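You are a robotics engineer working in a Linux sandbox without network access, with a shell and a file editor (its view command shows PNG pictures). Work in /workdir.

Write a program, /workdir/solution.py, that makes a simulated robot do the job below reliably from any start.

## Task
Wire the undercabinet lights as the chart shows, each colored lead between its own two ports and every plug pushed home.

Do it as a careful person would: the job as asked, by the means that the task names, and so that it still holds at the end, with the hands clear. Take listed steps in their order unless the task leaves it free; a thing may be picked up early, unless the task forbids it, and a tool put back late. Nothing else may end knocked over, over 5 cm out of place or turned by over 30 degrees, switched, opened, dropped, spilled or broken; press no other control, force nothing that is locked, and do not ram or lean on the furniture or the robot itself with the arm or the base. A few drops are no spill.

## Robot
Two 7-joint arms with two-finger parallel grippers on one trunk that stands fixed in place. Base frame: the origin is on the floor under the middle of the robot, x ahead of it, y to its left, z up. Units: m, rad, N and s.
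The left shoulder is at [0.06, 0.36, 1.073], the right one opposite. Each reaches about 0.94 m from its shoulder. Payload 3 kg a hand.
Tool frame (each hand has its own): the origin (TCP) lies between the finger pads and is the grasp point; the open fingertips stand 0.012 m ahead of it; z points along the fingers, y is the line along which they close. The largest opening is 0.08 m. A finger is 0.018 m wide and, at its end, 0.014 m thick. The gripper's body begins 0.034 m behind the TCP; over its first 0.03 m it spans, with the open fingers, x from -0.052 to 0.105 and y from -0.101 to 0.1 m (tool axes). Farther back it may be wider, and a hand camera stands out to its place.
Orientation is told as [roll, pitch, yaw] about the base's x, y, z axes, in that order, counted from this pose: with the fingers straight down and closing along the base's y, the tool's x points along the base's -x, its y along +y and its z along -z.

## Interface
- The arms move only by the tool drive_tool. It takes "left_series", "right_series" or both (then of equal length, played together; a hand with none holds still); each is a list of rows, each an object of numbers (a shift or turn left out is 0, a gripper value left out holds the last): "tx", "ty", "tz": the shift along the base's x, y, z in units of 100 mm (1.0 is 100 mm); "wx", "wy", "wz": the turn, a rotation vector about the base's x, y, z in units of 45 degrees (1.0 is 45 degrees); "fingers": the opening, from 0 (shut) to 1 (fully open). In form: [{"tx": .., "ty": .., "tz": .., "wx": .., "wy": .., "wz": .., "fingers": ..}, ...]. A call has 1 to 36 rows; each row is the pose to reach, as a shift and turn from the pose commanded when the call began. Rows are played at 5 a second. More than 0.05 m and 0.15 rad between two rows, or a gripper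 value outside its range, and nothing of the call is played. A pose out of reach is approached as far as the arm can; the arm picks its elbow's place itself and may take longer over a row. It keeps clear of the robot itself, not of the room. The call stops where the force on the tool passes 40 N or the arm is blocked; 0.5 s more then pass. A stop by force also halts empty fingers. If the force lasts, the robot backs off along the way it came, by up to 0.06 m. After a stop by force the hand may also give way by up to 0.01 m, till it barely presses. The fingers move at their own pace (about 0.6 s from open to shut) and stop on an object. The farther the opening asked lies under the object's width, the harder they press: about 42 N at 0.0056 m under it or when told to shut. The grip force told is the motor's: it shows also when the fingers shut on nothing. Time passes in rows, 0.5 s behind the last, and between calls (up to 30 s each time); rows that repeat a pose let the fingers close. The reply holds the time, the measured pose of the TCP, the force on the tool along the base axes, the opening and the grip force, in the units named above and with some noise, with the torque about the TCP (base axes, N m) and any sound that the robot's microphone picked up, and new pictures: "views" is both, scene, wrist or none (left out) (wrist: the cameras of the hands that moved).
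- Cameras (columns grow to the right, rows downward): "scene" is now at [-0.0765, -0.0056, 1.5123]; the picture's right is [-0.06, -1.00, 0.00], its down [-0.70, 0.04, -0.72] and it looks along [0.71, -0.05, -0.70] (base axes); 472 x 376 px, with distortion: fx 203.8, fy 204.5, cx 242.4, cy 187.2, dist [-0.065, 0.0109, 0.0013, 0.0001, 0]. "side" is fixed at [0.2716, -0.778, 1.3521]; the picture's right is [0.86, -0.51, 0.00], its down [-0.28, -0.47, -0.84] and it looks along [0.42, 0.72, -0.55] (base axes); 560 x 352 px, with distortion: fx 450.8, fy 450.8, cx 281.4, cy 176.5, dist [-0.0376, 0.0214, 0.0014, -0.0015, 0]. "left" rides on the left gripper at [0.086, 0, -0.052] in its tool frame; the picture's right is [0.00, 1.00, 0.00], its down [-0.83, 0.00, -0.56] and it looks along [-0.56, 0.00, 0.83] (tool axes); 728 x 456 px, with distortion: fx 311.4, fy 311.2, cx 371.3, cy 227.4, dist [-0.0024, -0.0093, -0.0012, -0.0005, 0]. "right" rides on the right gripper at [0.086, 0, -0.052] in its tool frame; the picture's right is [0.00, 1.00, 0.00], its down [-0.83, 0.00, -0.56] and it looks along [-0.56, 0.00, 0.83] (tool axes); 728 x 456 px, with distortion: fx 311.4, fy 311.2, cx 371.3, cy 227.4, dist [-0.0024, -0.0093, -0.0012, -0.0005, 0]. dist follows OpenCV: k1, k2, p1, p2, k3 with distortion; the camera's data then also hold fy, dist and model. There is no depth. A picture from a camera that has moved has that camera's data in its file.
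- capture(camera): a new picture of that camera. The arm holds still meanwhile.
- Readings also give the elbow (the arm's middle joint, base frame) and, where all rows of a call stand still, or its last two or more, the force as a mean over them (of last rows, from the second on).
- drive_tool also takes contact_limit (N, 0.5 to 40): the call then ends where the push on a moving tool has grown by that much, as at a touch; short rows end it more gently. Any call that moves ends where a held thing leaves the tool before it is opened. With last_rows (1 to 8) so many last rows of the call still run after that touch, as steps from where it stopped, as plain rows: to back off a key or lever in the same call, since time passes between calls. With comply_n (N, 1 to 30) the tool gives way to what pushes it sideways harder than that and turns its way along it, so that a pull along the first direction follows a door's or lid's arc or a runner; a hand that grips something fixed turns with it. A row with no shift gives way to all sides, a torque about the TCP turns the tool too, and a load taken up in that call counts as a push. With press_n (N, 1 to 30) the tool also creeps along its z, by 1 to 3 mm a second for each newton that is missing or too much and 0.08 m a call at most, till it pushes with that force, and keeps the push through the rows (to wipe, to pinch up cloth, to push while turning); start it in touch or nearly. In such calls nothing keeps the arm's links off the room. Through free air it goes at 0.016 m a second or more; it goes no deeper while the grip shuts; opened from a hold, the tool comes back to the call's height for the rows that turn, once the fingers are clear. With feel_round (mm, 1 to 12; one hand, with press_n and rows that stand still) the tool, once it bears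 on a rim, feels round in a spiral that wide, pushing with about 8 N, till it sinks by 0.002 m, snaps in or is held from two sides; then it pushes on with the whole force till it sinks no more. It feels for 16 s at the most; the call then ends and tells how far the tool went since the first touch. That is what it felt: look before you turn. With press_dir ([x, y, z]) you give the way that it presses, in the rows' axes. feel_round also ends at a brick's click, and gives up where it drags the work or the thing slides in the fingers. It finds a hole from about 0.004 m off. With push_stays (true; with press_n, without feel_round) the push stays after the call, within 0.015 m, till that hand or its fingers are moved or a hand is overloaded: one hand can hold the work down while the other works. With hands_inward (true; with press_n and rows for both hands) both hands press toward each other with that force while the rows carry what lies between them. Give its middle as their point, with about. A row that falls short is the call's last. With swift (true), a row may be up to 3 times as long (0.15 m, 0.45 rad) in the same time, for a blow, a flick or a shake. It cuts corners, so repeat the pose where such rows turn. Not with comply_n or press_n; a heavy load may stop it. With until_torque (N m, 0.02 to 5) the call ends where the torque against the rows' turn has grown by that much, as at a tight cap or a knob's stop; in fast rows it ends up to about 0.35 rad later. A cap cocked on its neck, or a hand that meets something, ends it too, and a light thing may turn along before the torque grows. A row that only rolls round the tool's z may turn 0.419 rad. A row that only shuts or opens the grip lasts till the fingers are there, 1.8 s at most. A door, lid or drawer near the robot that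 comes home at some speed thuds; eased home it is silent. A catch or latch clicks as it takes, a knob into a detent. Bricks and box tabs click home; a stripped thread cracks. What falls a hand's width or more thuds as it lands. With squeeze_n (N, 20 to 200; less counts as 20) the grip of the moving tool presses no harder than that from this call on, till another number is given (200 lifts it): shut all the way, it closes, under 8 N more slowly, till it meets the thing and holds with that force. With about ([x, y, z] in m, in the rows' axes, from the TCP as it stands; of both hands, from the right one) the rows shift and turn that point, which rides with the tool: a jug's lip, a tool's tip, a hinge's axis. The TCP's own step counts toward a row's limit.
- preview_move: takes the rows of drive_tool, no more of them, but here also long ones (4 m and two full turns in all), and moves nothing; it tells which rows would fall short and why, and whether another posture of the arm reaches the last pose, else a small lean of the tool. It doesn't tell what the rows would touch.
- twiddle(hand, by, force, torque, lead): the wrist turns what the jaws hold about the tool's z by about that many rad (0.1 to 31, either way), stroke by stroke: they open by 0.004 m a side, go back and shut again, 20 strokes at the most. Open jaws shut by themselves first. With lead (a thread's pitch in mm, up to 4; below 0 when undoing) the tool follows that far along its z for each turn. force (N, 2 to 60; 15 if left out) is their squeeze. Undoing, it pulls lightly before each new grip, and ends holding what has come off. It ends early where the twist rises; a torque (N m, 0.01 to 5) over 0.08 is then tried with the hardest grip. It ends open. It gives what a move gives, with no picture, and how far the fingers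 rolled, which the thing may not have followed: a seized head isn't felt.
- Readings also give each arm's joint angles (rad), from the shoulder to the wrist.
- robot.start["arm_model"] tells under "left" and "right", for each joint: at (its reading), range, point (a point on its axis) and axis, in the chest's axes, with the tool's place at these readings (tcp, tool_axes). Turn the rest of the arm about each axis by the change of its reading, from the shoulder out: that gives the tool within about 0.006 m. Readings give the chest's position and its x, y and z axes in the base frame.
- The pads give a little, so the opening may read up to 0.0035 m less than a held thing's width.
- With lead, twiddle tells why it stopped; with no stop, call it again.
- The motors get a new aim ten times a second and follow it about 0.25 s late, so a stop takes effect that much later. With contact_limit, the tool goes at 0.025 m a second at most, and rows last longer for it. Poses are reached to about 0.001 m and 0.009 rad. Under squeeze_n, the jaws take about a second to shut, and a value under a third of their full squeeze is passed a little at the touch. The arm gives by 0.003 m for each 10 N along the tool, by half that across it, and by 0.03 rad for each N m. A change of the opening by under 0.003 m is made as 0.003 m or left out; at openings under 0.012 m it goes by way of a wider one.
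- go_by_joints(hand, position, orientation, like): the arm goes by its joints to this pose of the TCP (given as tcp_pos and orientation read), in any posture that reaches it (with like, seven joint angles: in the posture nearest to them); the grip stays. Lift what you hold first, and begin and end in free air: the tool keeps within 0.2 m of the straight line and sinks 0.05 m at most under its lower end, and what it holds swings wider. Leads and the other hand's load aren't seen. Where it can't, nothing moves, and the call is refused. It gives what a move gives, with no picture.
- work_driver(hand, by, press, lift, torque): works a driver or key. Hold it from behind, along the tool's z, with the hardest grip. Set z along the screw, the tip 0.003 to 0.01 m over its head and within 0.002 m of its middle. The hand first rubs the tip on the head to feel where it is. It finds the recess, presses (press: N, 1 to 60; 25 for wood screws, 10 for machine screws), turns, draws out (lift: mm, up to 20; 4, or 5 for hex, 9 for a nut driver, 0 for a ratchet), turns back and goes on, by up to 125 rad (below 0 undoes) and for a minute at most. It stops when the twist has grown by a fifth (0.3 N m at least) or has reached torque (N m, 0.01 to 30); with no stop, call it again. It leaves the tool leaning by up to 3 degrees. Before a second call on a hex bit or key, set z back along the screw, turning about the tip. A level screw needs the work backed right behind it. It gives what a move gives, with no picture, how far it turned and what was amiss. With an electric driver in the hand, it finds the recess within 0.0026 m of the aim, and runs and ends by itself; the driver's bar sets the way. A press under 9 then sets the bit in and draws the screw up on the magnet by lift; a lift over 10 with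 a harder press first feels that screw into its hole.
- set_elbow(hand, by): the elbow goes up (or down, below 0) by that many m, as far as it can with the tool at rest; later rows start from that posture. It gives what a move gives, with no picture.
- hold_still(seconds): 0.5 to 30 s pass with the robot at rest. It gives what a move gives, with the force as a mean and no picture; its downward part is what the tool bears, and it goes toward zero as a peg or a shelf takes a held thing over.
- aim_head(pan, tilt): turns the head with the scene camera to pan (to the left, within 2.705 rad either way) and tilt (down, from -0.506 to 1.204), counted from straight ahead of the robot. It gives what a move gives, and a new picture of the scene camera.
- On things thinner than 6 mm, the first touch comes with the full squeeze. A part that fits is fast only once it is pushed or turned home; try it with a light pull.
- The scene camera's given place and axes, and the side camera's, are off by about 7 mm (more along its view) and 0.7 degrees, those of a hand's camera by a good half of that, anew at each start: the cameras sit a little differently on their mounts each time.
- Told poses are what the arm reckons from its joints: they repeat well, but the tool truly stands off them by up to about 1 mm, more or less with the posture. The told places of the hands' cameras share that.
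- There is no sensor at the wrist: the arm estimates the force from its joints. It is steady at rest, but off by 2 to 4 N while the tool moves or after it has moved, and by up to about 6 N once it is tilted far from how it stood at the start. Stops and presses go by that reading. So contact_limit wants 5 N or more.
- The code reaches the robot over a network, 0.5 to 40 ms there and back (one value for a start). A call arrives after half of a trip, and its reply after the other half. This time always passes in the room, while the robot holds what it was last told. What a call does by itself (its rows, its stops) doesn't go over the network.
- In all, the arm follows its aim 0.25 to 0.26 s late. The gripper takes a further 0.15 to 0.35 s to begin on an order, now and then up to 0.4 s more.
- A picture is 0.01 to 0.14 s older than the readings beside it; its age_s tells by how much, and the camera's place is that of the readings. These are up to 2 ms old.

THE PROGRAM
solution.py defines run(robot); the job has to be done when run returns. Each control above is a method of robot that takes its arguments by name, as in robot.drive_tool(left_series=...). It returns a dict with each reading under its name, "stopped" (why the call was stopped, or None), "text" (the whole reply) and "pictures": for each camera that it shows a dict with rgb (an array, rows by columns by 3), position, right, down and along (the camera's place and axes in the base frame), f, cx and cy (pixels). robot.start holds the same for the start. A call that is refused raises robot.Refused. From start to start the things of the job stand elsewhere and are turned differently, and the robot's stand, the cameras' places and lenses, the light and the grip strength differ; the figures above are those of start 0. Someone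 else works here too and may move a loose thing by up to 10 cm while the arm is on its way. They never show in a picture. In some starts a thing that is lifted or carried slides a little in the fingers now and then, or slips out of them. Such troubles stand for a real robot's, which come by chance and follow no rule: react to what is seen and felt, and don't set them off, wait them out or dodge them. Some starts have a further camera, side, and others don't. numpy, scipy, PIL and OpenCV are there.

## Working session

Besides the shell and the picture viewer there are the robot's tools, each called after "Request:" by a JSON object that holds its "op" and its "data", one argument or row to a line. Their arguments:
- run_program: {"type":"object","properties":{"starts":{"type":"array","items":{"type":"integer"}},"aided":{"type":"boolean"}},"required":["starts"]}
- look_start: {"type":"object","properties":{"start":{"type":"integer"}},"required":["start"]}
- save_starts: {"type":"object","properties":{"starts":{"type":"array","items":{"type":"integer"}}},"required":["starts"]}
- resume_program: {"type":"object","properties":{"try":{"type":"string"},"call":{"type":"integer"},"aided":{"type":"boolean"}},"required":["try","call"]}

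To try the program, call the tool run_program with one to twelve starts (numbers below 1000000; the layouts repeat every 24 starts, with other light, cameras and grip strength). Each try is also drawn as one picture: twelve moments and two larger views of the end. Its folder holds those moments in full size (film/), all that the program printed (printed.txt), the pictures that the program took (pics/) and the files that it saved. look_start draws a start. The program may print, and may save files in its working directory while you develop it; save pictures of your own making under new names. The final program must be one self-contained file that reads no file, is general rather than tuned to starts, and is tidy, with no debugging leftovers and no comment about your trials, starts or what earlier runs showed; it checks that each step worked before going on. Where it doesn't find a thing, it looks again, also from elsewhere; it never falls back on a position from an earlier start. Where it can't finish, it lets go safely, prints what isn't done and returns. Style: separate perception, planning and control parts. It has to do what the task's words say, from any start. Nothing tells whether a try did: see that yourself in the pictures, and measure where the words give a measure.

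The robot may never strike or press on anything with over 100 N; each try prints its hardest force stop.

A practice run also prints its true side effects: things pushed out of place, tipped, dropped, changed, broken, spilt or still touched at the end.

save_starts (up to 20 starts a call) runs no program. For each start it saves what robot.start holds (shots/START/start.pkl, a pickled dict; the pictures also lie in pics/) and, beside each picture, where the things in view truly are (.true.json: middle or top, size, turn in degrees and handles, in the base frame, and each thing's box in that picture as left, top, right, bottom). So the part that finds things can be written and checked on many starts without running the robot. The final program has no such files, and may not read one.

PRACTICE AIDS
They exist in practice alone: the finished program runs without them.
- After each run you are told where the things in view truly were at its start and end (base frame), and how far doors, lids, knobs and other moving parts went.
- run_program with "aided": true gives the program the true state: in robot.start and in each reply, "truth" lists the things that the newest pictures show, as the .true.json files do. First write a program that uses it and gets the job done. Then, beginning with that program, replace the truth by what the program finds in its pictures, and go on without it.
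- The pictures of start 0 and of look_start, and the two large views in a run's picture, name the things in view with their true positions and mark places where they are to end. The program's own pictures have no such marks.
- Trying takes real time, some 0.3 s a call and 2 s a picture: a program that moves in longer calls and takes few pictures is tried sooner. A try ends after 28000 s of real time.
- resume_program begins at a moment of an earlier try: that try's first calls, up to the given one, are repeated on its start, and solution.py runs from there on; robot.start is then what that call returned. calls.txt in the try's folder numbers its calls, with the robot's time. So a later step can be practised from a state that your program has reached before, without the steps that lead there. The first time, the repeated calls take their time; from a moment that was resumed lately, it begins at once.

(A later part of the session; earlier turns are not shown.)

```bash
cd /workdir/dev; cat src/30_colour.py src/35_plugs.py
```

```text
# --------------------------------------------------------------------------------------
# Perception: the leads
# --------------------------------------------------------------------------------------


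def bench_behind(view):
    """Where the picture has the free bench top, in front of the devices, for a background."""
    height, width = view.clear.shape
    rays = view.rays(np.stack(np.meshgrid(np.arange(0, width, 2), np.arange(0, height, 2)), -1))
    x, y, _ = np.moveaxis(view.pose.p + rays * view.pose.p[2] / np.maximum(-rays[..., 2:], 1e-3), 2, 0)
    inside = (x > -BENCH_DEPTH) & (x < -0.001) & (abs(y) < BENCH_HALF_WIDTH)
    return cv2.resize(inside.astype(np.float32), (width, height)) * view.clear


def against_wood(view, bench):
    """The picture's logarithm less that of the wood around each place."""
    logs = np.log(cv2.GaussianBlur(view.rgb.astype(np.float32), (0, 0), 0.6) + 8.0)
    small, on_bench = logs[::4, ::4], bench[::4, ::4] >= 0.5 * bench.max()
    wood = np.median(small[on_bench], 0)
    coded = np.clip(128.5 + 150 * (small - wood) * on_bench[..., None], 0, 255).astype(np.uint8)
    window = int(0.007 * view.matrix[0, 0] / view.pose.p[2]) * 2 + 1
    local = (cv2.medianBlur(coded, window).astype(np.float32) - 128) / 150
    return logs - wood - 0.7 * cv2.resize(cv2.blur(local, (3, 3)), bench.shape[::-1])


def colour_evidence(view):
    """For each lead colour a picture: 1 where it shows, -1 where not, 0 where that is open."""
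    bench = bench_behind(view)
    red, green, blue = np.moveaxis(against_wood(view, bench), 2, 0)
    light = (red + green + blue) / 3
    shown = {"red": ramp(red - green, 0.15, 0.6) * ramp(green - blue - (red - green), 0.3, -0.1),
             "yellow": ramp(green - blue, 0.25, 0.75) * ramp(red - green, 0.55, 0.3),
             "green": ramp(green - red, 0.15, 0.55) * ramp(green - blue, -0.2, 0.0),
             "blue": ramp(blue - green, 0.25, 0.6) * ramp(green - red, 0.1, 0.25)}
    hued = np.max(list(shown.values()), 0)
    greyness = cv2.GaussianBlur(blue - red - 0.13 * light, (0, 0), 0.6)
    shown["black"] = (ramp(-light, 0.2, 0.55) * ramp(greyness - 0.08 * light, 0.09, 0.23)
                      * ramp(cv2.dilate(hued, np.ones((3, 3))), 0.7, 0.3))
    others = np.maximum(hued, shown["black"])
    shown["white"] = (ramp(greyness + 0.12 * np.maximum(light, 0.0), 0.1, 0.22) * ramp(light, -0.45, -0.2)
                      * ramp(cv2.dilate(others, np.ones((5, 5))), 0.7, 0.3))
    anything = np.maximum(others, shown["white"] * bench)
    return {colour: ((2 * value - 1 + 0.8 * np.maximum(anything - value, 0.0))
                     * (bench if colour in ("black", "white") else view.clear)).astype(np.float32)
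            for colour, value in shown.items()}


def fused_evidence(views, colour, points):
    """The views' evidence for a colour at these places, nearer views counting for more."""
    total, weights = 0.0, 0.15
    for view in views:
        values = sample(view.evidence[colour], view.project(points))
        weight = np.minimum(0.3 / np.linalg.norm(points - view.pose.p, axis=-1), 1.5) ** 2
        total = total + weight * values
        weights = weights + weight * (values != 0.0)
    return total / weights


def outline_model():
    """Points on a plug's edges: place, edge direction, the two faces that meet, and rounding."""
    bevel = 0.0008
    low = np.array([PLUG_REAR, -PLUG_HALF, -PLUG_HALF]) + bevel
    high = np.array([PLUG_FRONT, PLUG_HALF, PLUG_HALF]) - bevel
    rows = []
    for along, first, second in ((0, 1, 2), (1, 0, 2), (2, 0, 1)):
        shares = (0.12, 0.37, 0.63, 0.88) if along == 0 else (0.22, 0.78)
        for a, b, share in itertools.product((0, 1), (0, 1), shares):
            mix = np.zeros(3)
            mix[[along, first, second]] = share, a, b
            faces = np.eye(3)[[first, second]] * [[2 * a - 1], [2 * b - 1]]
            rows.append((low + mix * (high - low), np.eye(3)[along], *faces, bevel))
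    return [np.array(column) for column in zip(*rows)]


OUTLINE = outline_model()
SLEEVE_PLACES = np.repeat([-0.016, -0.019, -0.022], 2)
SLEEVE_RADII = np.repeat([0.0040, 0.0036, 0.0033], 2)
BODY_POINTS = np.array(list(itertools.product(np.linspace(PLUG_REAR + 0.003, PLUG_FRONT - 0.003, 5),
                                              (-0.004, 0.0, 0.004), [0.0])))


def outline(pose, eye):
    """Points on the plug's silhouette as seen from the eye, and its outward normals there."""
    places, directions, first, second, rounding = OUTLINE
    sight = unit(places - pose.inverse().apply(eye))
    on_edge = (sight * first).sum(1) * (sight * second).sum(1) < 0
    normals = unit(np.cross(sight, directions))
    normals *= np.sign((normals * (first + second)).sum(1))[:, None]
    sleeve = SLEEVE_PLACES[:, None] * [1.0, 0.0, 0.0]
    flanks = unit(np.cross(sleeve - pose.inverse().apply(eye), [1.0, 0.0, 0.0]))
    flanks[1::2] *= -1
    points = np.vstack([(places + rounding[:, None] * normals)[on_edge],
                        sleeve + SLEEVE_RADII[:, None] * flanks])
    return pose.apply(points), np.vstack([normals[on_edge], flanks]) @ pose.axes.T


def edge_offsets(view, colour, pose, reach):
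    """Silhouette points, their normals, how far out the seen edge lies, and how clear it is."""
    points, normals = outline(pose, view.pose.p)
    reach = max(reach, 2.5 / view.pixels_per_metre(pose.p))
    steps = np.linspace(-reach, reach, 13)[:, None]
    profile = sample(view.evidence[colour], view.project(points[:, None] + steps * normals[:, None]))
    clarity = ramp(profile[:, :2].mean(1), 0.1, 0.7) * ramp(profile[:, -2:].mean(1), -0.35, -0.85)
    return points, normals, reach * np.trapezoid(profile, axis=1) / 12, clarity


def fit_plug(views, colour, start, spread, expected=None):
    """Fit a plug's pose to its silhouettes.

    spread tells how far the pose may be from the expected one: shifts, then turns, in
    that pose's own axes.  Each view may also be a little off by itself.
    """
    expected = expected or start
    pose, slack = start, np.zeros((len(views), 3))
    for reach in (0.006, 0.005, 0.004, 0.003, 0.0025, 0.002):
        stray = np.r_[(pose.p - expected.p) @ expected.axes,
                      turn_between(expected.axes, pose.axes) @ expected.axes]
        sigmas = np.r_[spread, np.tile([0.0007, 0.0007, 0.0003], len(views))]
        rows, targets = [np.diag(1 / sigmas)], [-np.r_[stray, np.zeros(slack.size)] / sigmas]
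        for k, view in enumerate(views):
            shifted = pose.shifted(view.pose.axes[:, :2] @ slack[k, :2])
            points, normals, offsets, clarity = edge_offsets(view, colour, shifted, reach)
            noise = 0.0003 + 0.6 / view.pixels_per_metre(pose.p)
            weights = clarity / noise / np.hypot(1.0, 2 * (offsets - slack[k, 2]) / reach)
            block = np.zeros((len(points), len(sigmas)))
            block[:, :3] = normals @ expected.axes
            block[:, 3:6] = np.cross(points - shifted.p, normals) @ expected.axes
            block[:, 6 + 3 * k:9 + 3 * k] = np.c_[normals @ view.pose.axes[:, :2], np.ones(len(points))]
            rows.append(block * weights[:, None])
            targets.append((offsets + block[:, 6 + 3 * k:8 + 3 * k] @ slack[k, :2]) * weights)
        step = np.linalg.lstsq(np.vstack(rows), np.concatenate(targets), rcond=None)[0]
        pose = Pose(pose.p + expected.axes @ step[:3],
                    Rotation.from_rotvec(expected.axes @ step[3:6]).as_matrix() @ pose.axes)
        slack = step[6:].reshape(-1, 3)
    return pose


def plug_likeness(views, colour, pose):
    """From 0 to 1: how well the colour fills the plug's body and ends at its outline."""
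    filled = fused_evidence(views, colour, pose.apply(BODY_POINTS)).mean()
    edges = [clarity * ramp(abs(offsets), 0.003, 0.001)
             for view in views if sample(view.clear, view.project(pose.p)) > 0.5
             for _, _, offsets, clarity in [edge_offsets(view, colour, pose, 0.004)]]
    return max(filled, 0.0) * np.sqrt(np.concatenate(edges).mean()) if edges else 0.0


def plug_guesses(views, colour):
    """Rough poses of level plugs of this colour, the likeliest first."""
    step = 0.002
    xs, ys = np.arange(-BENCH_DEPTH - 0.03, 0.02, step), np.arange(-BENCH_HALF_WIDTH, BENCH_HALF_WIDTH, step)
    inside = np.vstack([BODY_POINTS[:, :2], [(x, 0.0) for x in (-0.014, -0.018, -0.022, -0.026)] * 2])
    outside = np.array([(x, sign * y) for sign in (-1, 1) for x, y in (
        (0.022, 0.005), (0.01, 0.012), (0.001, 0.012), (-0.008, 0.012), (-0.019, 0.008), (-0.023, 0.007))])
    headings = np.arange(24) * np.pi / 12
    cells = np.einsum("hij,nj->hni", frame(headings)[:, :2, :2], np.vstack([inside, outside])) / step
    weights = np.r_[np.full(len(inside), 0.6 / len(inside)), np.full(len(outside), -0.4 / len(outside))]
    found = []
    for height in (PLUG_HALF, 0.016, 0.026, 0.036):
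        grid = ((xs[0], ys[0], height), (step, 0.0, 0.0), (0.0, step, 0.0), (len(xs), len(ys)))
        layers = np.array([view.flatten(view.evidence[colour], *grid) for view in views])
        level = layers.sum(0) / ((layers != 0).sum(0, dtype=np.float32) + 0.15)
        centres = np.argwhere(cv2.blur(level, (5, 5)) > 0.3)[:, ::-1]
        if len(centres):
            scores = sample(level, centres[:, None, None] + cells) @ weights - 3.0 * height
            found += [(row.max(), (xs[i], ys[j], height), headings[row.argmax()])
                      for (i, j), row in zip(centres, scores)]
    guesses = []
    for score, place, heading in sorted(found, reverse=True):
        if score > 0.25 and all(np.hypot(*(place - other.p)[:2]) > 0.013 for other in guesses):
            guesses.append(Pose(np.array(place), frame(heading)))
    return guesses


LYING_FLAT = np.array([0.01, 0.01, 0.0002, 0.005, 0.005, 0.5])
LYING_ANYHOW = np.array([0.01, 0.01, 0.008, 0.06, 0.15, 0.5])


def settle_plug(views, colour, guess):
    """The pose of a loose plug: flat on the bench unless the views clearly say otherwise."""
    level = Pose(guess.p, frame(guess.heading))
    pose = fit_plug(views, colour, guess, LYING_ANYHOW, level)
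    if pose.p[2] < PLUG_HALF + 0.003 and abs(pose.rise) < 0.09:
        flat = Pose(np.r_[pose.p[:2], PLUG_HALF], frame(pose.heading))
        return fit_plug(views, colour, pose, LYING_FLAT, flat)
    return pose


def overlaps(pose, other):
    """Whether a plug at this pose would share its place with the other plug or its sleeve."""
    body = pose.apply([(x, 0.0, 0.0) for x in (-0.008, 0.0, 0.008)])
    whole = other.apply([(x, 0.0, 0.0) for x in np.arange(-0.026, 0.012, 0.004)])
    return np.linalg.norm((body[:, None] - whole) * (1.0, 1.0, 0.5), axis=-1).min() < 0.0095


def find_loose_plugs(views, colour, count, taken):
    """Up to so many poses of plugs of this colour, other than those already taken."""
    found = []
    for guess in plug_guesses(views, colour)[:12]:
        if any(overlaps(guess, other) for other in taken + [pose for q, pose in found if q > 0.6]):
            continue
        pose = settle_plug(views, colour, guess)
        found.append((plug_likeness(views, colour, pose), pose))
    chosen = []
    for likeness, pose in sorted(found, key=lambda entry: -entry[0]):
        if likeness > 0.24 and not any(overlaps(pose, other) for other in taken + chosen):
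            chosen.append(pose)
    return chosen[:count]


def trace_cord(views, colour, pose, length=0.55 * CORD_LENGTH, step=0.005, width=70):
    """Follow the cord from a plug's sleeve by a beam search; stop where it is lost."""
    swings, dips = (a.ravel() for a in np.meshgrid(np.linspace(-0.36, 0.36, 7), (-0.13, 0.0, 0.13)))
    bends = 4.0 * swings ** 2 + 5.0 * dips ** 2
    paths = pose.apply([[SLEEVE_END, 0.0, 0.0]])[None]
    headings = np.array([pose.heading + np.pi])
    rises, scores = np.array([-pose.rise]), np.zeros((1, 1))
    for _ in range(round(length / step)):
        heading, rise = (headings[:, None] + swings).ravel(), (rises[:, None] + dips).ravel()
        parents = np.repeat(np.arange(len(paths)), len(swings))
        ends = paths[parents, -1] + step * np.stack(
            [np.cos(heading) * np.cos(rise), np.sin(heading) * np.cos(rise), np.sin(rise)], 1)
        grounded = ends[:, 2] < CORD_RADIUS
        ends[grounded, 2], rise[grounded] = CORD_RADIUS, 0.0
        seen = fused_evidence(views, colour, np.stack([ends, (ends + paths[parents, -1]) / 2])).mean(0)
        total = (scores[parents, -1] + seen - np.tile(bends, len(paths))
                 - 4.0 * ends[:, 2] - 0.5 * rise ** 2 - 2.0 * (ends[:, 0] > 0))
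        order = np.argsort(-total)[:6 * width]
        cells = np.c_[ends[order] / 0.0015, heading[order] / 0.2].round()
        keep = order[np.sort(np.unique(cells, axis=0, return_index=True)[1])[:width]]
        paths = np.concatenate([paths[parents[keep]], ends[keep, None]], 1)
        scores = np.c_[scores[parents[keep]], total[keep]]
        headings, rises = heading[keep], rise[keep]
    return paths[0, :max((scores[0] + 0.25 * np.arange(scores.shape[1])).argmax(), 2) + 1]


@dataclass(frozen=True, eq=False)
class Plug:
    """A plug with its half of the cord.

    port is the port that it is home in, if any.  A hidden plug is known only by its cord.
    """

    colour: str
    pose: Pose
    cord: np.ndarray
    port: int | None = None
    hidden: bool = False


def home_pose(mouth):
    return Pose(mouth - (PLUG_FRONT, 0.0, 0.0), np.eye(3))


def has_left_port(views, colour, mouth):
    """Whether the views show that no plug of this colour sits in the port."""
    rear = [(x, 0.0, 0.0) for x in np.linspace(SLEEVE_END, PLUG_REAR + 0.006, 8)]
    return fused_evidence(views, colour, home_pose(mouth).apply(rear)).mean() < -0.4


def stands_out(views, colour, mouth):
    """Whether the views show the plug in this port short of home."""
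    home = home_pose(mouth)
    pose = fit_plug(views, colour, home.shifted((-0.002, 0.0, 0.0)), np.array([0.008, 0.001, 0.001, 0.01, 0.01, 0.02]))
    return home.p[0] - pose.p[0] > 0.0038


def hidden_partner(views, plug):
    """The plug at the far end of this one's cord, as far as the cord can be followed."""
    cord = trace_cord(views, plug.colour, plug.pose, CORD_LENGTH)[::-1]
    if path_length(cord) < 0.5 * CORD_LENGTH:
        return []
    x, y, _ = cord[0] - cord[2]
    axes = frame(np.arctan2(y, x))
    place = np.r_[(cord[0] - SLEEVE_END * axes[:, 0])[:2], max(cord[0, 2], PLUG_HALF)]
    return [Plug(plug.colour, Pose(place, axes), cord[:len(cord) // 2], hidden=True)]


def find_plugs(views, ports, chart, filled):
    """All the plugs that can be found; filled holds the ports whose plugs are home."""
    plugs = []
    for colour in COLOURS:
        homes = {port: home_pose(ports[port]) for port in filled if chart[port] == colour}
        pair = [Plug(colour, pose, trace_cord(views, colour, pose), port) for port, pose in homes.items()]
        if len(pair) < 2:
            pair += [Plug(colour, pose, trace_cord(views, colour, pose))
                     for pose in find_loose_plugs(views, colour, 2 - len(homes), list(homes.values()))]
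        plugs += pair + (hidden_partner(views, pair[0]) if len(pair) == 1 else [])
    return plugs


def has_moved(view, plug):
    """Whether a new view shows that the plug or its cord is no longer where it was seen."""
    points = np.vstack([plug.pose.apply(BODY_POINTS), plug.cord])
    near = cv2.dilate(view.evidence[plug.colour], np.ones((9, 9)))
    values = sample(near, view.project(points[np.linalg.norm(points - view.pose.p, axis=1) < 0.25]))
    return (values < -0.6).sum() > 8 + (values > 0.0).sum()


def pin_height_error(view, expected):
    """How much higher than expected the pin of a held plug is, by the plug's three cross edges."""
    logs = np.log(cv2.GaussianBlur(view.rgb.astype(np.float32), (0, 0), 0.8) + 12.0)
    steps = cv2.Sobel(logs, -1, 0, 1, ksize=1)
    across, beside_cord = np.linspace(-1.0, 1.0, 8), np.r_[np.linspace(-1.0, -0.75, 4), np.linspace(0.75, 1.0, 4)]
    edges = np.array([[(x, y, z) for y in ys] for x, ys, z in ((PLUG_FRONT, 0.0047 * across, PLUG_HALF),
                                                               (PLUG_REAR, 0.0057 * across, PLUG_HALF),
                                                               (PLUG_REAR, 0.0063 * beside_cord, -PLUG_HALF))])
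    lifts, rises = (a.ravel() for a in np.meshgrid(np.linspace(-0.008, 0.008, 65), np.linspace(-0.42, 0.42, 25)))
    points = np.einsum("nij,ekj->neki", frame(0.0, rises), 0.96 * edges) + lifts[:, None, None, None] * UP
    contrast = np.linalg.norm(np.median(sample(steps, view.project(expected.apply(points))), axis=2), axis=-1)
    best = (np.tanh(contrast / 0.18) @ (2.0, 1.0, 1.0) - 100.0 * abs(lifts) - 2.9 * abs(rises)).argmax()
    return lifts[best] + PIN_TIP * np.sin(rises[best])
```

```bash
cd /workdir/dev; cat src/50_grasps.py src/55_order.py
```

```text
# --------------------------------------------------------------------------------------
# Planning: where the hand can go and how it takes hold
# --------------------------------------------------------------------------------------

FINGER_HALF = 0.009  # this and the following: the hand in its tool frame
FINGERTIP = 0.012
FINGER_THICKNESS = 0.014
HAND_BOXES = np.array([[(-0.021, -0.101, -0.2), (0.021, 0.101, -0.034)],
                       [(-0.030, -0.101, -0.2), (0.030, 0.101, -0.060)],
                       [(-0.052, -0.017, -0.2), (0.0, 0.017, -0.045)],
                       [(0.060, -0.016, -0.2), (0.090, 0.016, -0.050)]])
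HAND_POINTS = np.array([(x, y, high[2]) for low, high in HAND_BOXES
                        for x in np.linspace(low[0], high[0], 4) for y in np.linspace(low[1], high[1], 7)]
                       + [(0.105, y, -0.072) for y in (-0.016, 0.016)])
SHOULDERS = {"left": np.array([0.06, 0.36, 1.073]), "right": np.array([0.06, -0.36, 1.073])}
HEADING_RANGES = {"left": np.radians([-150, 85]), "right": np.radians([-85, 150])}
WRIST_REACH = 0.70
RELEASE_OPENING = 0.024
IMPOSSIBLE = 1000.0


def spare_reach(shoulder, places, axes):
    """How much farther the arm could stretch at these tool poses."""
    along = axes[..., 2]
    offset = places - 0.207 * along - shoulder
    outward = unit(offset - (offset * along).sum(-1, keepdims=True) * along)
    return WRIST_REACH - np.linalg.norm(offset - 0.088 * outward, axis=-1)


def reach_cost(shoulder, places, axes):
    spare = spare_reach(shoulder, places, axes)
    return np.where(spare > 0.0, 0.3 * ramp(spare, 0.04, 0.0) + 0.1 * ramp(spare, 0.3, 0.0), IMPOSSIBLE)


def finger_corners(openings):
    """The corners of the fingertips in the tool frame, for each opening."""
    signs = np.array(list(itertools.product((-1, 1), (-1, 1))))
    corners = np.empty((len(openings), 4, 3))
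    corners[..., 0], corners[..., 2] = signs[:, 0] * FINGER_HALF, FINGERTIP
    corners[..., 1] = signs[:, 1] * (openings[:, None] / 2 + FINGER_THICKNESS)
    return corners


def fixture_cost(places, axes, openings):
    """The cost of the hand coming too near the devices, the bench top or its front edge."""
    body = np.einsum("nij,mj->nmi", axes, HAND_POINTS) + places[:, None]
    tips = np.einsum("nij,nmj->nmi", axes, finger_corners(openings)) + places[:, None]
    points = np.concatenate([body, tips], 1)
    room = np.maximum(-points[..., 0], points[..., 2] - DEVICE_TOP).min(1)
    room = np.minimum(room, body[..., 2].min(1) - 0.012)
    refused = (room < 0.003) | (places[:, 0] < 0.01 - BENCH_DEPTH)
    return np.where(refused, IMPOSSIBLE, 0.5 * ramp(room, 0.008, 0.003))


def spheres_of(plug, body=True, cord=slice(None)):
    """Rows of centre, radius, and the costs of meeting the sphere with a finger or the hand's body."""
    rows = [(*centre, CORD_RADIUS, 6.0, 0.3) for centre in plug.cord[cord]]
    if body:
        cost = 12.0 if plug.port is None else 100.0
        rows += [(*plug.pose.apply((x, 0.0, 0.0)), radius, cost, cost) for x, radius in (
            (0.021, 0.003), (0.008, 0.008), (0.001, 0.008), (-0.006, 0.008), (-0.016, 0.0045), (-0.021, 0.004))]
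    return np.reshape(rows, (-1, 6))


def clutter_cost(places, axes, openings, spheres, margin=0.0):
    """The cost of what the hand would land on or shut in, coming down along its fingers."""
    near = (spheres[:, :2] > places[:, :2].min(0) - 0.13) & (spheres[:, :2] < places[:, :2].max(0) + 0.13)
    spheres = spheres[near.all(1)]
    local = (spheres[:, :3] - places[:, None]) @ axes
    radii, finger_costs, body_costs = spheres[:, 3:].T
    x, y, z = np.moveaxis(local, 2, 0)
    outer = np.reshape(openings, (-1, 1)) / 2 + FINGER_THICKNESS + 0.012 * ramp(z, -0.006, -0.026)
    room = np.maximum.reduce([abs(x) - FINGER_HALF, abs(y) - outer, z - FINGERTIP + 0.002]) - radii
    cost = (finger_costs * ramp(room, 0.005 + margin, -0.002) ** 2).max(1, initial=0.0)
    high = spheres[:, 2] > 0.015
    for start, end in HAND_BOXES:
        room = np.maximum(start - local[:, high], local[:, high] - end).max(-1) - radii[high]
        cost += (body_costs[high] * ramp(room, 0.004, -0.001) ** 2).max(1, initial=0.0)
    return cost


@dataclass(frozen=True, eq=False)
class Scene:
    """What the planner knows; misses are tool poses at which taking hold has failed."""

    plugs: list
    ports: np.ndarray
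    shoulders: dict
    misses: list

    def partners(self, plug):
        return [other for other in self.plugs if other.colour == plug.colour and other is not plug]

    def spheres_around(self, plug, partner_cord=slice(None)):
        """The spheres of all the other plugs and their cords."""
        return np.vstack([np.zeros((0, 6))] + [
            spheres_of(other, cord=partner_cord if other.colour == plug.colour else slice(None))
            for other in self.plugs if other is not plug])

    def repetition_cost(self, places, axes):
        return sum(3.0 * (np.linalg.norm(places - miss.p, axis=1) < 0.008) * (axes[..., 1] @ miss.axes[:, 1] > 0.97)
                   for miss in self.misses)


@dataclass(frozen=True, eq=False)
class Grasp:
    """A way to take hold; grip is the plug's pose in the tool frame once the fingers are shut."""

    side: str
    tool: Pose
    opening: float
    on_cord: bool
    grip: Pose
    cost: float


class Holds:
    """The many ways to close the fingers on one spot (a pose along a lead), as arrays."""

    def __init__(self, plug, spot, on_cord, spheres, scene, reverse=False):
        twist, tilt, slack, raised = (a.ravel() for a in np.meshgrid(
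            np.radians([0, -10, 10, -20, 20, -32, 32]), np.radians([6, 12, 18, 24]), (0.013, 0.007),
            [0.0] if on_cord else (0.0, 0.004)))
        heading, rise = (spot.heading + np.pi, -spot.rise) if reverse else (spot.heading, spot.rise)
        width = 2 * (CORD_RADIUS if on_cord else PLUG_HALF)
        self.on_cord = on_cord
        self.headings = wrap(heading + twist)
        self.axes = tool_axes(self.headings, tilt + rise)
        self.openings = width / np.cos(twist) + 2 * FINGER_HALF * np.tan(abs(twist)) + slack
        sag = -np.einsum("nj,nmj->nm", self.axes[:, 2], finger_corners(self.openings)).min(1)
        lowest = (max(0.0, spot.p[2] - 0.016) if on_cord
                  else max(0.0012, spot.p[2] - 0.006 - FINGER_HALF * abs(np.sin(rise))))
        self.places = spot.p - 0.007 * self.axes[..., 2]
        self.places[:, 2] = lowest + raised + sag
        self.costs = (0.8 * (twist / 0.5) ** 2 + 1.5 * abs(tilt - np.radians(12)) + 0.4 * (slack < 0.01)
                      + 1.5 * (raised > 0) + fixture_cost(self.places, self.axes, self.openings)
                      + clutter_cost(self.places, self.axes, self.openings, spheres)
                      + scene.repetition_cost(self.places, self.axes))
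        plug_places = spot.p + frame(twist) @ (plug.pose.p - spot.p)
        self.grip_places = np.einsum("nji,nj->ni", self.axes, plug_places - self.places)
        self.grip_axes = self.axes.transpose(0, 2, 1) @ frame(plug.pose.heading + twist, plug.pose.rise)

    def best(self, side, shoulder, extra_costs):
        low, high = HEADING_RANGES[side]
        usable = (self.headings > low) & (self.headings < high)
        costs = np.where(usable, self.costs + reach_cost(shoulder, self.places, self.axes), IMPOSSIBLE) + extra_costs
        k = costs.argmin()
        return Grasp(side, Pose(self.places[k], self.axes[k]), self.openings[k], self.on_cord,
                     Pose(self.grip_places[k], self.grip_axes[k]), costs[k])


def body_spot(plug, along):
    return plug.pose @ Pose(np.array([along, 0.0, 0.0]), np.eye(3))


def cord_spot(plug, k):
    x, y, z = unit(plug.cord[k - 1] - plug.cord[k + 1])
    return Pose(plug.cord[k], frame(np.arctan2(y, x), np.clip(np.arcsin(z), -0.2, 0.2)))


def wiring_grasp(plug, mouth, scene):
    """The best grasp with which one hand can take the plug and push it into this port."""
    spheres = np.vstack([scene.spheres_around(plug), spheres_of(plug, False, slice(12, None))])
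    grasps = []
    for along, extra in ((-0.002, 0.0), (-0.005, 0.15), (-0.008, 0.7)):
        holds = Holds(plug, body_spot(plug, along), False, spheres, scene)
        axes = holds.grip_axes.transpose(0, 2, 1)
        places = home_pose(mouth).p - np.einsum("nij,nj->ni", axes, holds.grip_places)
        at_port = extra + fixture_cost(places, axes, np.full(len(places), RELEASE_OPENING))
        grasps += [holds.best(side, shoulder, at_port + reach_cost(shoulder, places + (0.01, 0.0, 0.0), axes))
                   for side, shoulder in scene.shoulders.items()]
    return min(grasps, key=lambda grasp: grasp.cost)


def shifting_grasps(plug, scene):
    """For each hand, the best grasp on the plug or its cord that is good enough to move it."""
    spheres = scene.spheres_around(plug)
    spots = [(cord_spot(plug, k), True, 0.6 + 0.1 * k) for k in range(1, min(len(plug.cord) - 2, 26), 2)]
    if not plug.hidden:
        spots += [(body_spot(plug, along), False, 20 * abs(along)) for along in (0.008, 0.001, -0.006, -0.011)]
    grasps = {side: [] for side in scene.shoulders}
    for spot, on_cord, extra in spots:
        for reverse in (False, True)[:1 + (abs(spot.heading) > 1.0)]:
            holds = Holds(plug, spot, on_cord, spheres, scene, reverse)
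            for side, shoulder in scene.shoulders.items():
                grasps[side].append(holds.best(side, shoulder, extra))
    return [min(group, key=lambda grasp: grasp.cost) for group in grasps.values() if group]


def resting_place(grasp, plug, mouth, scene):
    """Where to lay a held plug so that it is easy to wire: the tool's pose and its cost."""
    x, y, heading = (a.ravel() for a in np.meshgrid(np.arange(-0.2, -0.06, 0.015),
                                                    plug.pose.p[1] + np.arange(-0.15, 0.151, 0.015),
                                                    np.radians([0, -25, 25, -60, 60])))
    spots = np.stack([x, y, np.full_like(x, PLUG_HALF)], 1)
    held = grasp.tool @ grasp.grip
    turn = wrap(heading - held.heading)
    axes = frame(turn) @ grasp.tool.axes
    places = spots + frame(turn) @ (grasp.tool.p - held.p)
    places[:, 2] = grasp.tool.p[2] + 0.001 - (0.0 if grasp.on_cord else max(held.p[2] - PLUG_HALF, 0.0))
    slack = grasp.on_cord * np.linalg.norm(grasp.grip.p)
    moved = np.linalg.norm(spots - plug.pose.p, axis=1)

    costs = 2.0 * moved + 4.0 * ramp(moved, 0.02 + 0.5 * slack, 0.01) + 4.0 * abs(y - mouth[1]) + 1.2 * heading ** 2
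    costs += 0.3 * abs(turn) + ramp(x, -0.1, -0.06) * (1.0 + 6.0 * abs(heading)) + 0.5 * ramp(x, -0.17, -0.2)
    for partner in scene.partners(plug):
        span = np.linalg.norm(spots - partner.pose.p, axis=1)
        costs += 5.0 * ramp(span, 0.19, 0.28) + 2.0 * ramp(span, 0.07, 0.03)
        if partner.port is not None:
            costs += 3.0 * ramp((y - partner.pose.p[1]) * np.sign(mouth[1] - partner.pose.p[1]), 0.06, 0.02)
    low, high = HEADING_RANGES[grasp.side]
    tool_heading = Pose(grasp.tool.p, grasp.tool.axes @ FINGERS_DOWN).heading + turn
    costs[(tool_heading < low) | (tool_heading > high) | (abs(turn) > 2.4)] = IMPOSSIBLE
    costs += fixture_cost(places, axes, np.full(len(places), grasp.opening))
    costs += reach_cost(scene.shoulders[grasp.side], places, axes)
    usual = tool_axes(0.0, np.radians(18))
    onward = [np.minimum(spare_reach(shoulder, spots + 0.008 * UP, usual), 0.02)
              for shoulder in scene.shoulders.values() if spare_reach(shoulder, mouth + 0.008 * UP, usual) > -0.01]
    costs += 30.0 * (0.02 - np.max(onward or [0.0], 0))

    few = np.argsort(costs)[:400]
    spheres = scene.spheres_around(plug, partner_cord=slice(14))
    costs = costs[few] + 0.5 * clutter_cost(places[few], axes[few], grasp.opening, spheres)
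    costs += clutter_cost(spots[few] + (-0.003, 0.0, 0.007), tool_axes(heading[few], np.radians(12)),
                          0.027, spheres, margin=0.012 + 0.2 * slack)
    best = few[costs.argmin()]
    return Pose(places[best], axes[best]), costs.min()


# --------------------------------------------------------------------------------------
# Planning: what to do next
# --------------------------------------------------------------------------------------

SHIFTING_COST = 2.0


def winding(plug):
    """How far the cord turns to the left on its way from the plug, counted from straight back."""
    steps = np.diff(np.vstack([plug.pose.p, plug.cord[:31]]), axis=0)
    return np.unwrap(np.r_[plug.pose.heading, np.arctan2(-steps[:, 1], -steps[:, 0])])[-1]


def assign_ports(plugs, ports, chart):
    """The port for each loose plug, chosen so that its lead ends up without a twist."""
    targets = {}
    for colour in COLOURS:
        loose = [plug for plug in plugs if plug.colour == colour and plug.port is None]
        free = [port for port, wanted in enumerate(chart)
                if wanted == colour and all(plug.port != port for plug in plugs)]
        if len(loose) < len(free):
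            free.sort(key=lambda port: min((abs(ports[port, 1] - plug.pose.p[1]) for plug in loose), default=0))
        targets.update(zip(sorted(loose, key=lambda plug: -winding(plug) - 8.0 * plug.pose.p[1]), free))
    return targets


def hanging_loop(left, right):
    """The plan view of a springy lead between the poses of its left and right plug."""
    start, end = (pose.apply((SLEEVE_END, 0.0, 0.0))[:2] for pose in (left, right))
    s = (np.arange(40) + 0.5) / 40
    straight = left.heading + np.pi + (np.pi + right.heading - left.heading) * s
    bends = np.stack([s * (1 - s), s * (1 - s) * (1 - 2 * s)], 1)

    def cord(shape):
        angles = straight + bends @ shape
        return start + np.cumsum(np.stack([np.cos(angles), np.sin(angles)], 1), 0) * CORD_LENGTH / len(s)

    shape = least_squares(lambda shape: np.r_[cord(shape)[-1] - end, 0.0005 * shape], np.zeros(2), max_nfev=20).x
    return np.vstack([left.p[:2], start, cord(shape), right.p[:2]])


def covering(points, plug, doubt):
    """From 0 to 1: how likely these points (plan view) keep the fingers off the plug."""
    x, y = ((points - plug.pose.p[:2]) @ frame(plug.pose.heading)[:2, :2]).T
    room = np.maximum(abs(x + 0.004) - 0.011, abs(y) - 0.026).min()
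    return float(ramp(room, doubt, -doubt / 2))


def covering_by_lead(pair, wired, loose, targets, ports):
    """How much one lead covers each loose plug once these of its plugs are wired."""
    pair = sorted(pair, key=lambda plug: targets.get(plug, plug.port))
    if not wired or len(pair) < 2:
        points = np.vstack([spheres_of(plug)[:, :2] for plug in pair])
        return np.array([0.0 if plug in pair else covering(points, plug, 0.004) for plug in loose])
    loop = hanging_loop(*(home_pose(ports[targets[plug]]) if plug in wired else plug.pose for plug in pair))
    wired_end = (loop if pair[0] in wired else loop[::-1])[:len(loop) // 3]
    doubt = 0.025 if any(plug in loose and plug not in wired for plug in pair) else 0.015
    return np.array([covering(wired_end if plug in pair else loop, plug, doubt) for plug in loose])


def trouble_ahead(targets, scene):
    """For each loose plug: how much covering is still to come, at best, if it is wired first."""
    loose = list(targets)
    pairs = [pair for colour in COLOURS if (pair := [plug for plug in scene.plugs if plug.colour == colour])]

    @cache
    def covered(lead, wired):
        return covering_by_lead(pairs[lead], wired, loose, targets, scene.ports)

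    @cache
    def least(wired):
        now = sum(covered(lead, wired.intersection(pair)) for lead, pair in enumerate(pairs))
        return min((now[k] + least(wired | {plug}) for k, plug in enumerate(loose) if plug not in wired), default=0.0)

    return {plug: least(frozenset([plug])) for plug in loose}


@dataclass(frozen=True, eq=False)
class Errand:
    """Take a plug and wire it to its port or, if rest is given, only lay it down there."""

    plug: Plug
    port: int
    grasp: Grasp | None
    cost: float
    rest: Pose | None = None


def plan_errand(plug, port, scene, shifting):
    errands = [Errand(plug, port, None, IMPOSSIBLE)]
    if shifting:
        for grasp in shifting_grasps(plug, scene):
            if grasp.cost < IMPOSSIBLE:
                rest, cost = resting_place(grasp, plug, scene.ports[port], scene)
                errands.append(Errand(plug, port, grasp, SHIFTING_COST + grasp.cost + 0.3 * cost, rest))
    elif not plug.hidden:
        grasp = wiring_grasp(plug, scene.ports[port], scene)
        errands.append(Errand(plug, port, grasp, grasp.cost))
    return min(errands, key=lambda errand: errand.cost)


def next_errand(scene, chart, tries):
    """The most promising errand, or None; tries counts earlier errands by port and kind."""
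    targets = assign_ports(scene.plugs, scene.ports, chart)
    ahead = trouble_ahead(targets, scene)
    best, least = None, IMPOSSIBLE / 10
    for shifting, (plug, port) in itertools.product((False, True), targets.items()):
        burden = (2.5 * (ahead[plug] - min(ahead.values())) + (1.5 if shifting else 0.5) * tries[port, shifting]
                  + 4.0 * plug.hidden)
        if burden + SHIFTING_COST * shifting < least:
            errand = plan_errand(plug, port, scene, shifting)
            if errand.cost + burden < least:
                best, least = errand, errand.cost + burden
    return best
```

```bash
cd /workdir/dev; cat lib.py t22.py ov.sh; ls ../runs; ls ../runs/009_start2 | head -20
```

```text
import glob,json,pickle,os,sys,time
from PIL import Image
HERE=os.path.dirname(os.path.abspath(__file__))
for _f in sorted(glob.glob(HERE+'/src/*.py')): exec(compile(open(_f).read(),_f,'exec'))
def picture(path):
    d=json.load(open(path.replace('.png','.json')));d['rgb']=np.array(Image.open(path).convert('RGB'));return d
def truth(s):
    T={}
    for f in glob.glob(f'{HERE}/../shots/{s%24}/pics/*.true.json'):
        for t in json.load(open(f))['things']:
            if 'plug' in t['name']: T[(t['name'].split()[0],tuple(t['centre']))]=t
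    return [(k[0],np.array(k[1]),np.radians(t['yaw']+90),t['tilt']) for k,t in T.items()]
def save(im,name='a'): Image.fromarray(np.clip(im,0,255).astype(np.uint8)).save(f'{HERE}/../v/{name}.png')
RGB={'red':(255,40,40),'yellow':(255,220,0),'blue':(40,100,255),'black':(200,0,200),'white':(255,255,255),'green':(0,220,0)}
def paint(v):
    return sum(np.clip(v.evidence[c][...,None]*0.5+0.5,0,1)*(v.evidence[c][...,None]>-0.9)*(abs(v.evidence[c][...,None])>1e-6)*np.clip(v.evidence[c][...,None]+0.3,0,1)*np.array(RGB[c]) for c in COLOURS)
def crop_overlay(v,pose,size=0.045,px=300,img=None):
    c=v.project(pose.p);r=size*v.pixels_per_metre(pose.p);k=px/(2*r)
    M=np.array([[k,0,px/2-k*c[0]],[0,k,px/2-k*c[1]]])
    im=cv2.warpAffine(v.rgb if img is None else img,M,(px,px),flags=cv2.INTER_CUBIC)
    for q in v.project(np.vstack([outline(pose,v.pose.p)[0],pose.apply([[PIN_TIP,0,0]])])):
        cv2.circle(im,tuple(np.round(M@np.r_[q,1]).astype(int)),1,(0,255,255),-1)
    return im
def grid(tiles,cols):
    tiles=list(tiles)+[tiles[0]*0]*(-len(tiles)%cols)
    return np.vstack([np.hstack(tiles[i:i+cols]) for i in range(0,len(tiles),cols)])
def rr(p):
    h,r,ro=Rotation.from_matrix(p.axes).as_euler('ZYX',degrees=True);return -r,ro
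def draw_leads(v,items):
    im=v.rgb.copy()
    for c,p,cord in items:
        cv2.polylines(im,[(v.project(cord)*8).round().astype(np.int32)],False,(0,255,255) if c!='white' else (0,0,255),1,cv2.LINE_AA,3)
        for q in v.project(outline(p,v.pose.p)[0]): cv2.circle(im,tuple(np.round(q).astype(int)),0,(0,255,255) if c!='white' else (0,0,255),-1)
    return im
def topview(plugs,ports,errand=None,k=1500,extra=()):
    im=np.full((int(0.33*k),int(1.0*k),3),(150,125,95),np.uint8)
    f=lambda P:(np.stack([(0.5-np.asarray(P)[...,1])*k,(0.03-np.asarray(P)[...,0])*k],-1)*8).round().astype(np.int32)
    cv2.line(im,(0,int(.03*k)),(k,int(.03*k)),(0,0,0))
    for p in ports: cv2.circle(im,tuple(f(p)),24,(0,0,0),-1,cv2.LINE_AA,3)
    col=dict(RGB,black=(0,0,0))
    for p in plugs:
        cv2.polylines(im,[f(p.cord)],False,col[p.colour],4,cv2.LINE_AA,3)
        cv2.fillConvexPoly(im,f(p.pose.apply([(.014,.007,0),(.024,0,0),(.014,-.007,0),(-.012,-.007,0),(-.024,0,0),(-.012,.007,0)])),col[p.colour],cv2.LINE_AA,3)
    for e in extra: cv2.polylines(im,[f(e)],False,(255,255,255),1,cv2.LINE_AA,3)
    if errand:
        g=errand.grasp
        for T in [g.tool]+([errand.rest] if errand.rest else []):
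            for s in (-1,1): cv2.polylines(im,[f(T.apply([(x,s*(g.opening/2+y),.012) for x,y in((-.009,0),(.009,0),(.009,.014),(-.009,.014))]))],True,(0,255,255),1,cv2.LINE_AA,3)
            cv2.polylines(im,[f(T.apply([(-.021,-.101,-.034),(.021,-.101,-.034),(.021,.101,-.034),(-.021,.101,-.034)]))],True,(0,255,255),1,cv2.LINE_AA,3)
        cv2.circle(im,tuple(f(ports[errand.port])),48,(0,255,255),1,cv2.LINE_AA,3)
    return im
class Run:
    def __init__(s,name):
        s.dir=f'{HERE}/../runs/{name}';s.L=pickle.load(open(s.dir+'/log.pkl','rb'));s.files={}
        for f in sorted(glob.glob(s.dir+'/pics/*.json')):
            if 'true' in f: continue
            d=json.load(open(f));s.files.setdefault((tuple(d['position']),tuple(d['along'])),[]).append(f[:-5]+'.png')
        s.order={}
        for e in s.L:
            if e['kind']=='setup': s.ports=e['ports'];s.chart=e['chart'];s.bench={k:Pose(*a[2:]) for k,a in e['arms'].items()};s.sh={k:b.inverse().apply(SHOULDERS[k]) for k,b in s.bench.items()}
            for v in e.get('views',[])+([e['view']] if 'view' in e else []): s.order.setdefault(v['told'][:2],set()).add(v['told'][2])
    def view(s,v):
        fs=s.files[v['told'][:2]];calls=sorted(s.order[v['told'][:2]]);f=fs[len(fs)-len(calls)+calls.index(v['told'][2])]
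        r=View(picture(f),v['opening'],Pose(*v['mount']));r.pose=Pose(v['p'],v['axes']);r.file=f;return r
    def plug(s,p): return Plug(p[0],Pose(p[1],p[2]),*p[3:])
    def errand(s,e):
        return Errand(s.plug(e['plug']),e['port'],Grasp(e['side'],Pose(*e['tool']),e['opening'],e.get('on_cord'),Pose(*e['grip']),e['cost']),e['cost'],e['rest'] and Pose(*e['rest']))
    def of(s,kind): return [(i,e) for i,e in enumerate(s.L) if e['kind']==kind]
    def scene(s,e): return Scene([s.plug(p) for p in e['plugs']],s.ports,s.sh,[Pose(*m) for m in e.get('misses',[])])
def el(e): return e and '%s->%d %s %s cost %.2f plug %s h%.0f tilt %.0f'%(e.plug.colour,e.port,e.grasp.side,'WIRE' if e.rest is None else 'SHIFT %s h%.0f d%.0f'%(((e.rest@e.grasp.grip).p[:2]*1000).round(),np.degrees((e.rest@e.grasp.grip).heading),1000*np.linalg.norm(e.grasp.grip.p)),e.cost,(e.plug.pose.p*1000).round(),np.degrees(e.plug.pose.heading),np.degrees(np.arcsin(e.grasp.grip.axes[2,0])))
from lib import *
fb=find_bench
def find_bench2(points):
    p=points[(abs(points[:,2])<0.015)&(points[:,0]<-0.01)];z=p[:,2]*1000+ZB-740
    f=points[(abs(points[:,0])<0.005)&(points[:,2]>0.008)]
    print('   ',' '.join('%3d'%h for h in np.histogram(z,np.arange(-4.5,10.6,1))[0]),'-> %.1f'%(fb(points).p[2]*1000+ZB-740),len(f))
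    return fb(points)
ims=[]
for name in sys.argv[1:]:
  F={side:[picture(f) for f in sorted(glob.glob(f'../runs/{name}/pics/*{side}.png'))[:8]] for side in SIDES};M={};P=[]
  for side in SIDES:
    V=[View(p,0.08) for p in F[side][:5]];M[side],q=calibrate_mount(V,matched_features(V),(24.,9.,3.,1.8));P.append(q)
  B0=fb(np.vstack(P));print(name,B0.p.round(4));A=[]
  refine_calibration.__globals__['find_bench']=find_bench2
  for side in SIDES:
    B=B0;m=M[side]
    for k in range(2):
        ZB=B.p[2]*1000;dm,db=refine_calibration([View(p,0.08,m,B.inverse()) for p in F[side]]);m=m@dm;B=B@db
    print((m.p*1000).round(1),np.degrees(Rotation.from_matrix(m.axes).as_rotvec()).round(2))
    A+=[View(p,0.08,m,B.inverse()) for p in F[side]]
  ys=np.arange(-0.45,0.45,0.0005);zs=np.arange(0.012,0.058,0.0005)
  ims.append(hole_map(A,ys,zs)[::-1,::-1]*900)
  ims.append(np.mean([v.flatten(v.rgb,(0,.45,.058),(0,-.0005,0),(0,0,-.0005),(len(ys),len(zs))).mean(2) for v in (A[6],A[14])],0)*2)
save(np.vstack(ims))
#!/bin/bash
# compact overview of runs
for d in "$@"; do echo "== $d"; grep -v '^  #' $d/log.txt | grep -v ^SURVEY | python3 -c "
import sys,re
o=[]
for l in sys.stdin:
    m=re.match(r' confirm cpu \S+ (\w+)->(\d+) (\w)\w+ (WIRE|SHIFT).*cost (\S+).*tilt (\S+) tw (\S+)',l)
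    if m: o.append('%s%s%s%s:%.1f'%(m[1][:3],m[2],m[3],'' if m[4]=='WIRE' else '/S',float(m[5])))
    elif l.startswith(' PUSH ok'): o[-1]+='+'
    elif l.startswith('ports'): o.append('ports '+' '.join(l.split()[-2:]))
    elif l.startswith('calibrated'): pass
    else: o.append('<'+l.strip()[:110]+'>')
print(' '.join(o))"; echo "   feel: $(grep -c press_n $d/log.txt) thud: $(grep -c thud $d/log.txt) hidden: $(grep ^SURVEY $d/log.txt | grep -c "\['") wide: $(grep ^SURVEY $d/log.txt | grep -vc 'views 4')"; done
003_start0
004_start0
005_start0
006_start0
007_start1
007_start12
007_start13
007_start14
007_start4
007_start9
008_start1
008_start12
008_start13
008_start4
009_start13
009_start2
009_start3
009_start5
calls.txt
film
film.png
log.pkl
log.txt
pics
printed.txt
solution.py
```

```bash
cd /workdir/dev; time python3 t22.py 009_start13 009_start2 009_start3 009_start5 008_start1 008_start12 008_start4; grep -h calibrated ../runs/009*/log.txt
```

```text
009_start13 [ 0.8005 -0.1004  0.7432]
      0   0   0   1   0   2   0   6  46 196 112  36  31  20  20 -> 5.2 1425
      0   1   0   0   0   1   1   3  45 185 115  40  26  19  11 -> 5.3 1215
[-0.5  0.8  9. ] [0.07 0.16 0.11]
      6  10  49 169 141 124  76  84  56  45  36  23  38  24  24 -> -0.5 860
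      5  18  87 181 152  98  84  64  53  34  35  21  26  25  28 -> -0.4 921
[-1.5 -0.1 -4.6] [-0.37  0.38  0.59]
009_start2 [0.7993 0.0569 0.7421]
      0   1   2   1   4  16  53 191 143 102  67  38  29  22  28 -> 3.3 1447
      0   1   2   0   5  15  81 203 154  90  54  46  31  20  28 -> 3.2 1292
[ 1.1  1.3 -6.1] [-0.04  0.23 -0.06]
     11  10  33  87 122  86  61  55  44  45  43  32  32  33  32 -> -0.2 1439
     11  14  37 114 132  90  56  56  49  38  41  32  33  27  28 -> 7.0 1243
[-0.9  0.8 -2.7] [ 0.08  0.29 -0.37]
009_start3 [ 0.8    -0.1446  0.7392]
      1   3  15  43  84 116 147  81  36  18  28  15  25  27  26 -> 8.7 1291
      2   2   3  14  62  94 111  95  55  30  21  18  20  22  25 -> 2.1 978
[ 1.7  0.1 -0.6] [-0.22  0.04 -0.39]
    100 119  83  68  60  34  37  34  30  44  35  45  46  28  17 -> -3.5 997
    108 114  69  60  54  37  34  29  35  38  38  41  46  22  12 -> 4.3 1110
[-3.2 -0.9  0. ] [-0.19  0.1   0.51]
009_start5 [0.7995 0.0427 0.7411]
      0   2   3  13  70 275 186  72  53  21  11  27  10  15  20 -> 1.3 1322
      0   2   4  11  63 261 189  78  51  21  14  27  11  19  22 -> 1.3 1323
[-2.4 -3.5  1.2] [-0.2  -0.04  0.21]
      3  11  72 156 112  73  75  77  41  42  30  43  58  48  45 -> -1.0 1159
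      3  22 110 166 107  75  82  68  41  39  30  45  48  48  43 -> 6.5 1200
[ 0.8 -2.6 -3.1] [-0.09  0.62  0.03]
008_start1 [ 0.7994 -0.1451  0.7379]
      6   7  15  69 180 233 111  67  61  43  20  28  40  35  43 -> 0.8 1276
      5   4  15  53 165 246 136  73  63  42  20  25  35  35  36 -> 1.0 1222
[-1.1  2.7 -4.9] [ 0.08 -0.07 -0.06]
      1   6  25  94 127 139 111  88  47  22  27  28  29  24  28 -> 0.5 1131
      3   4  19  74 136 140 119  98  56  33  29  26  30  22  34 -> 0.8 880
[-2.6 -0.   2.8] [-0.07  0.25 -0.18]
008_start12 [ 0.8    -0.1785  0.7394]
      1  12  22  41 113 276  96  68  54  30  27  16  16   9  17 -> 0.8 883
      1   9  21  36  78 305 120  68  54  34  22  18  12  12  18 -> 1.0 809
[ 2.8  4.6 -3. ] [-0.3   0.52 -0.02]
      2   1   9  40 157 117  68  49  44  16  19  10  15  12  16 -> 0.3 775
      3   2   5  44 152 136  73  61  44  20  18  13  14  15  14 -> 0.4 645
[-2.   2.8  0.3] [-0.43  0.04 -0.45]
008_start4 [ 0.8001 -0.0035  0.7413]
      1   3   2  11  32 151 311 104  44  49  15  13  17  21  30 -> 1.8 1034
      1   3   1  13  32 140 304 103  44  42  21   9  13  23  26 -> 1.8 957
[-4.3  3.6  1.6] [-0.36  0.18 -0.04]
      0   1  11 101 176 110  80  55  25  24  21  23   8  12  10 -> -0.1 776
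      1   2  12 107 180  95  81  47  25  23  20  19   9  10  19 -> -0.1 906
[2.9 1.6 2. ] [-0.08  0.32 -0.02]
calibrated 1.7223 ('left', [0.1, -0.3, 9.2], [800.5, -100.4, 743.2], -0.15) ('right', [-1.3, 0.9, -4.5], [800.5, -100.4, 743.2], -0.15)
calibrated 2.3649 ('left', [-0.5, 0.8, 9.0], [801.2, -101.2, 745.3], 0.02) ('right', [-1.5, -0.1, -4.6], [800.3, -99.7, 739.6], -0.02)
calibrated 1.9322 ('left', [2.3, 1.3, -6.2], [799.3, 56.9, 742.1], 0.24) ('right', [0.4, -0.7, -3.3], [799.3, 56.9, 742.1], 0.24)
calibrated 1.6904 ('left', [1.9, -1.0, -0.8], [800.0, -144.6, 739.2], -0.21) ('right', [-2.5, -0.6, 1.2], [800.0, -144.6, 739.2], -0.21)
calibrated 3.5283 ('left', [0.7, 0.8, -1.3], [800.3, -146.1, 742.2], -0.01) ('right', [-3.9, 1.6, 0.4], [798.8, -143.1, 744.4], -0.08)
calibrated 1.8085 ('left', [-1.1, -3.3, 1.8], [799.5, 42.7, 741.1], 0.18) ('right', [1.3, -2.9, -3.5], [799.5, 42.7, 741.1], 0.18)
calibrated 2.5808 ('left', [-1.9, -2.5, 1.2], [799.3, 43.2, 742.4], 0.06) ('right', [1.3, -3.3, -3.4], [801.0, 42.2, 738.0], 0.01)
real	0m50.098s
user	0m34.641s
sys	0m4.799s
```

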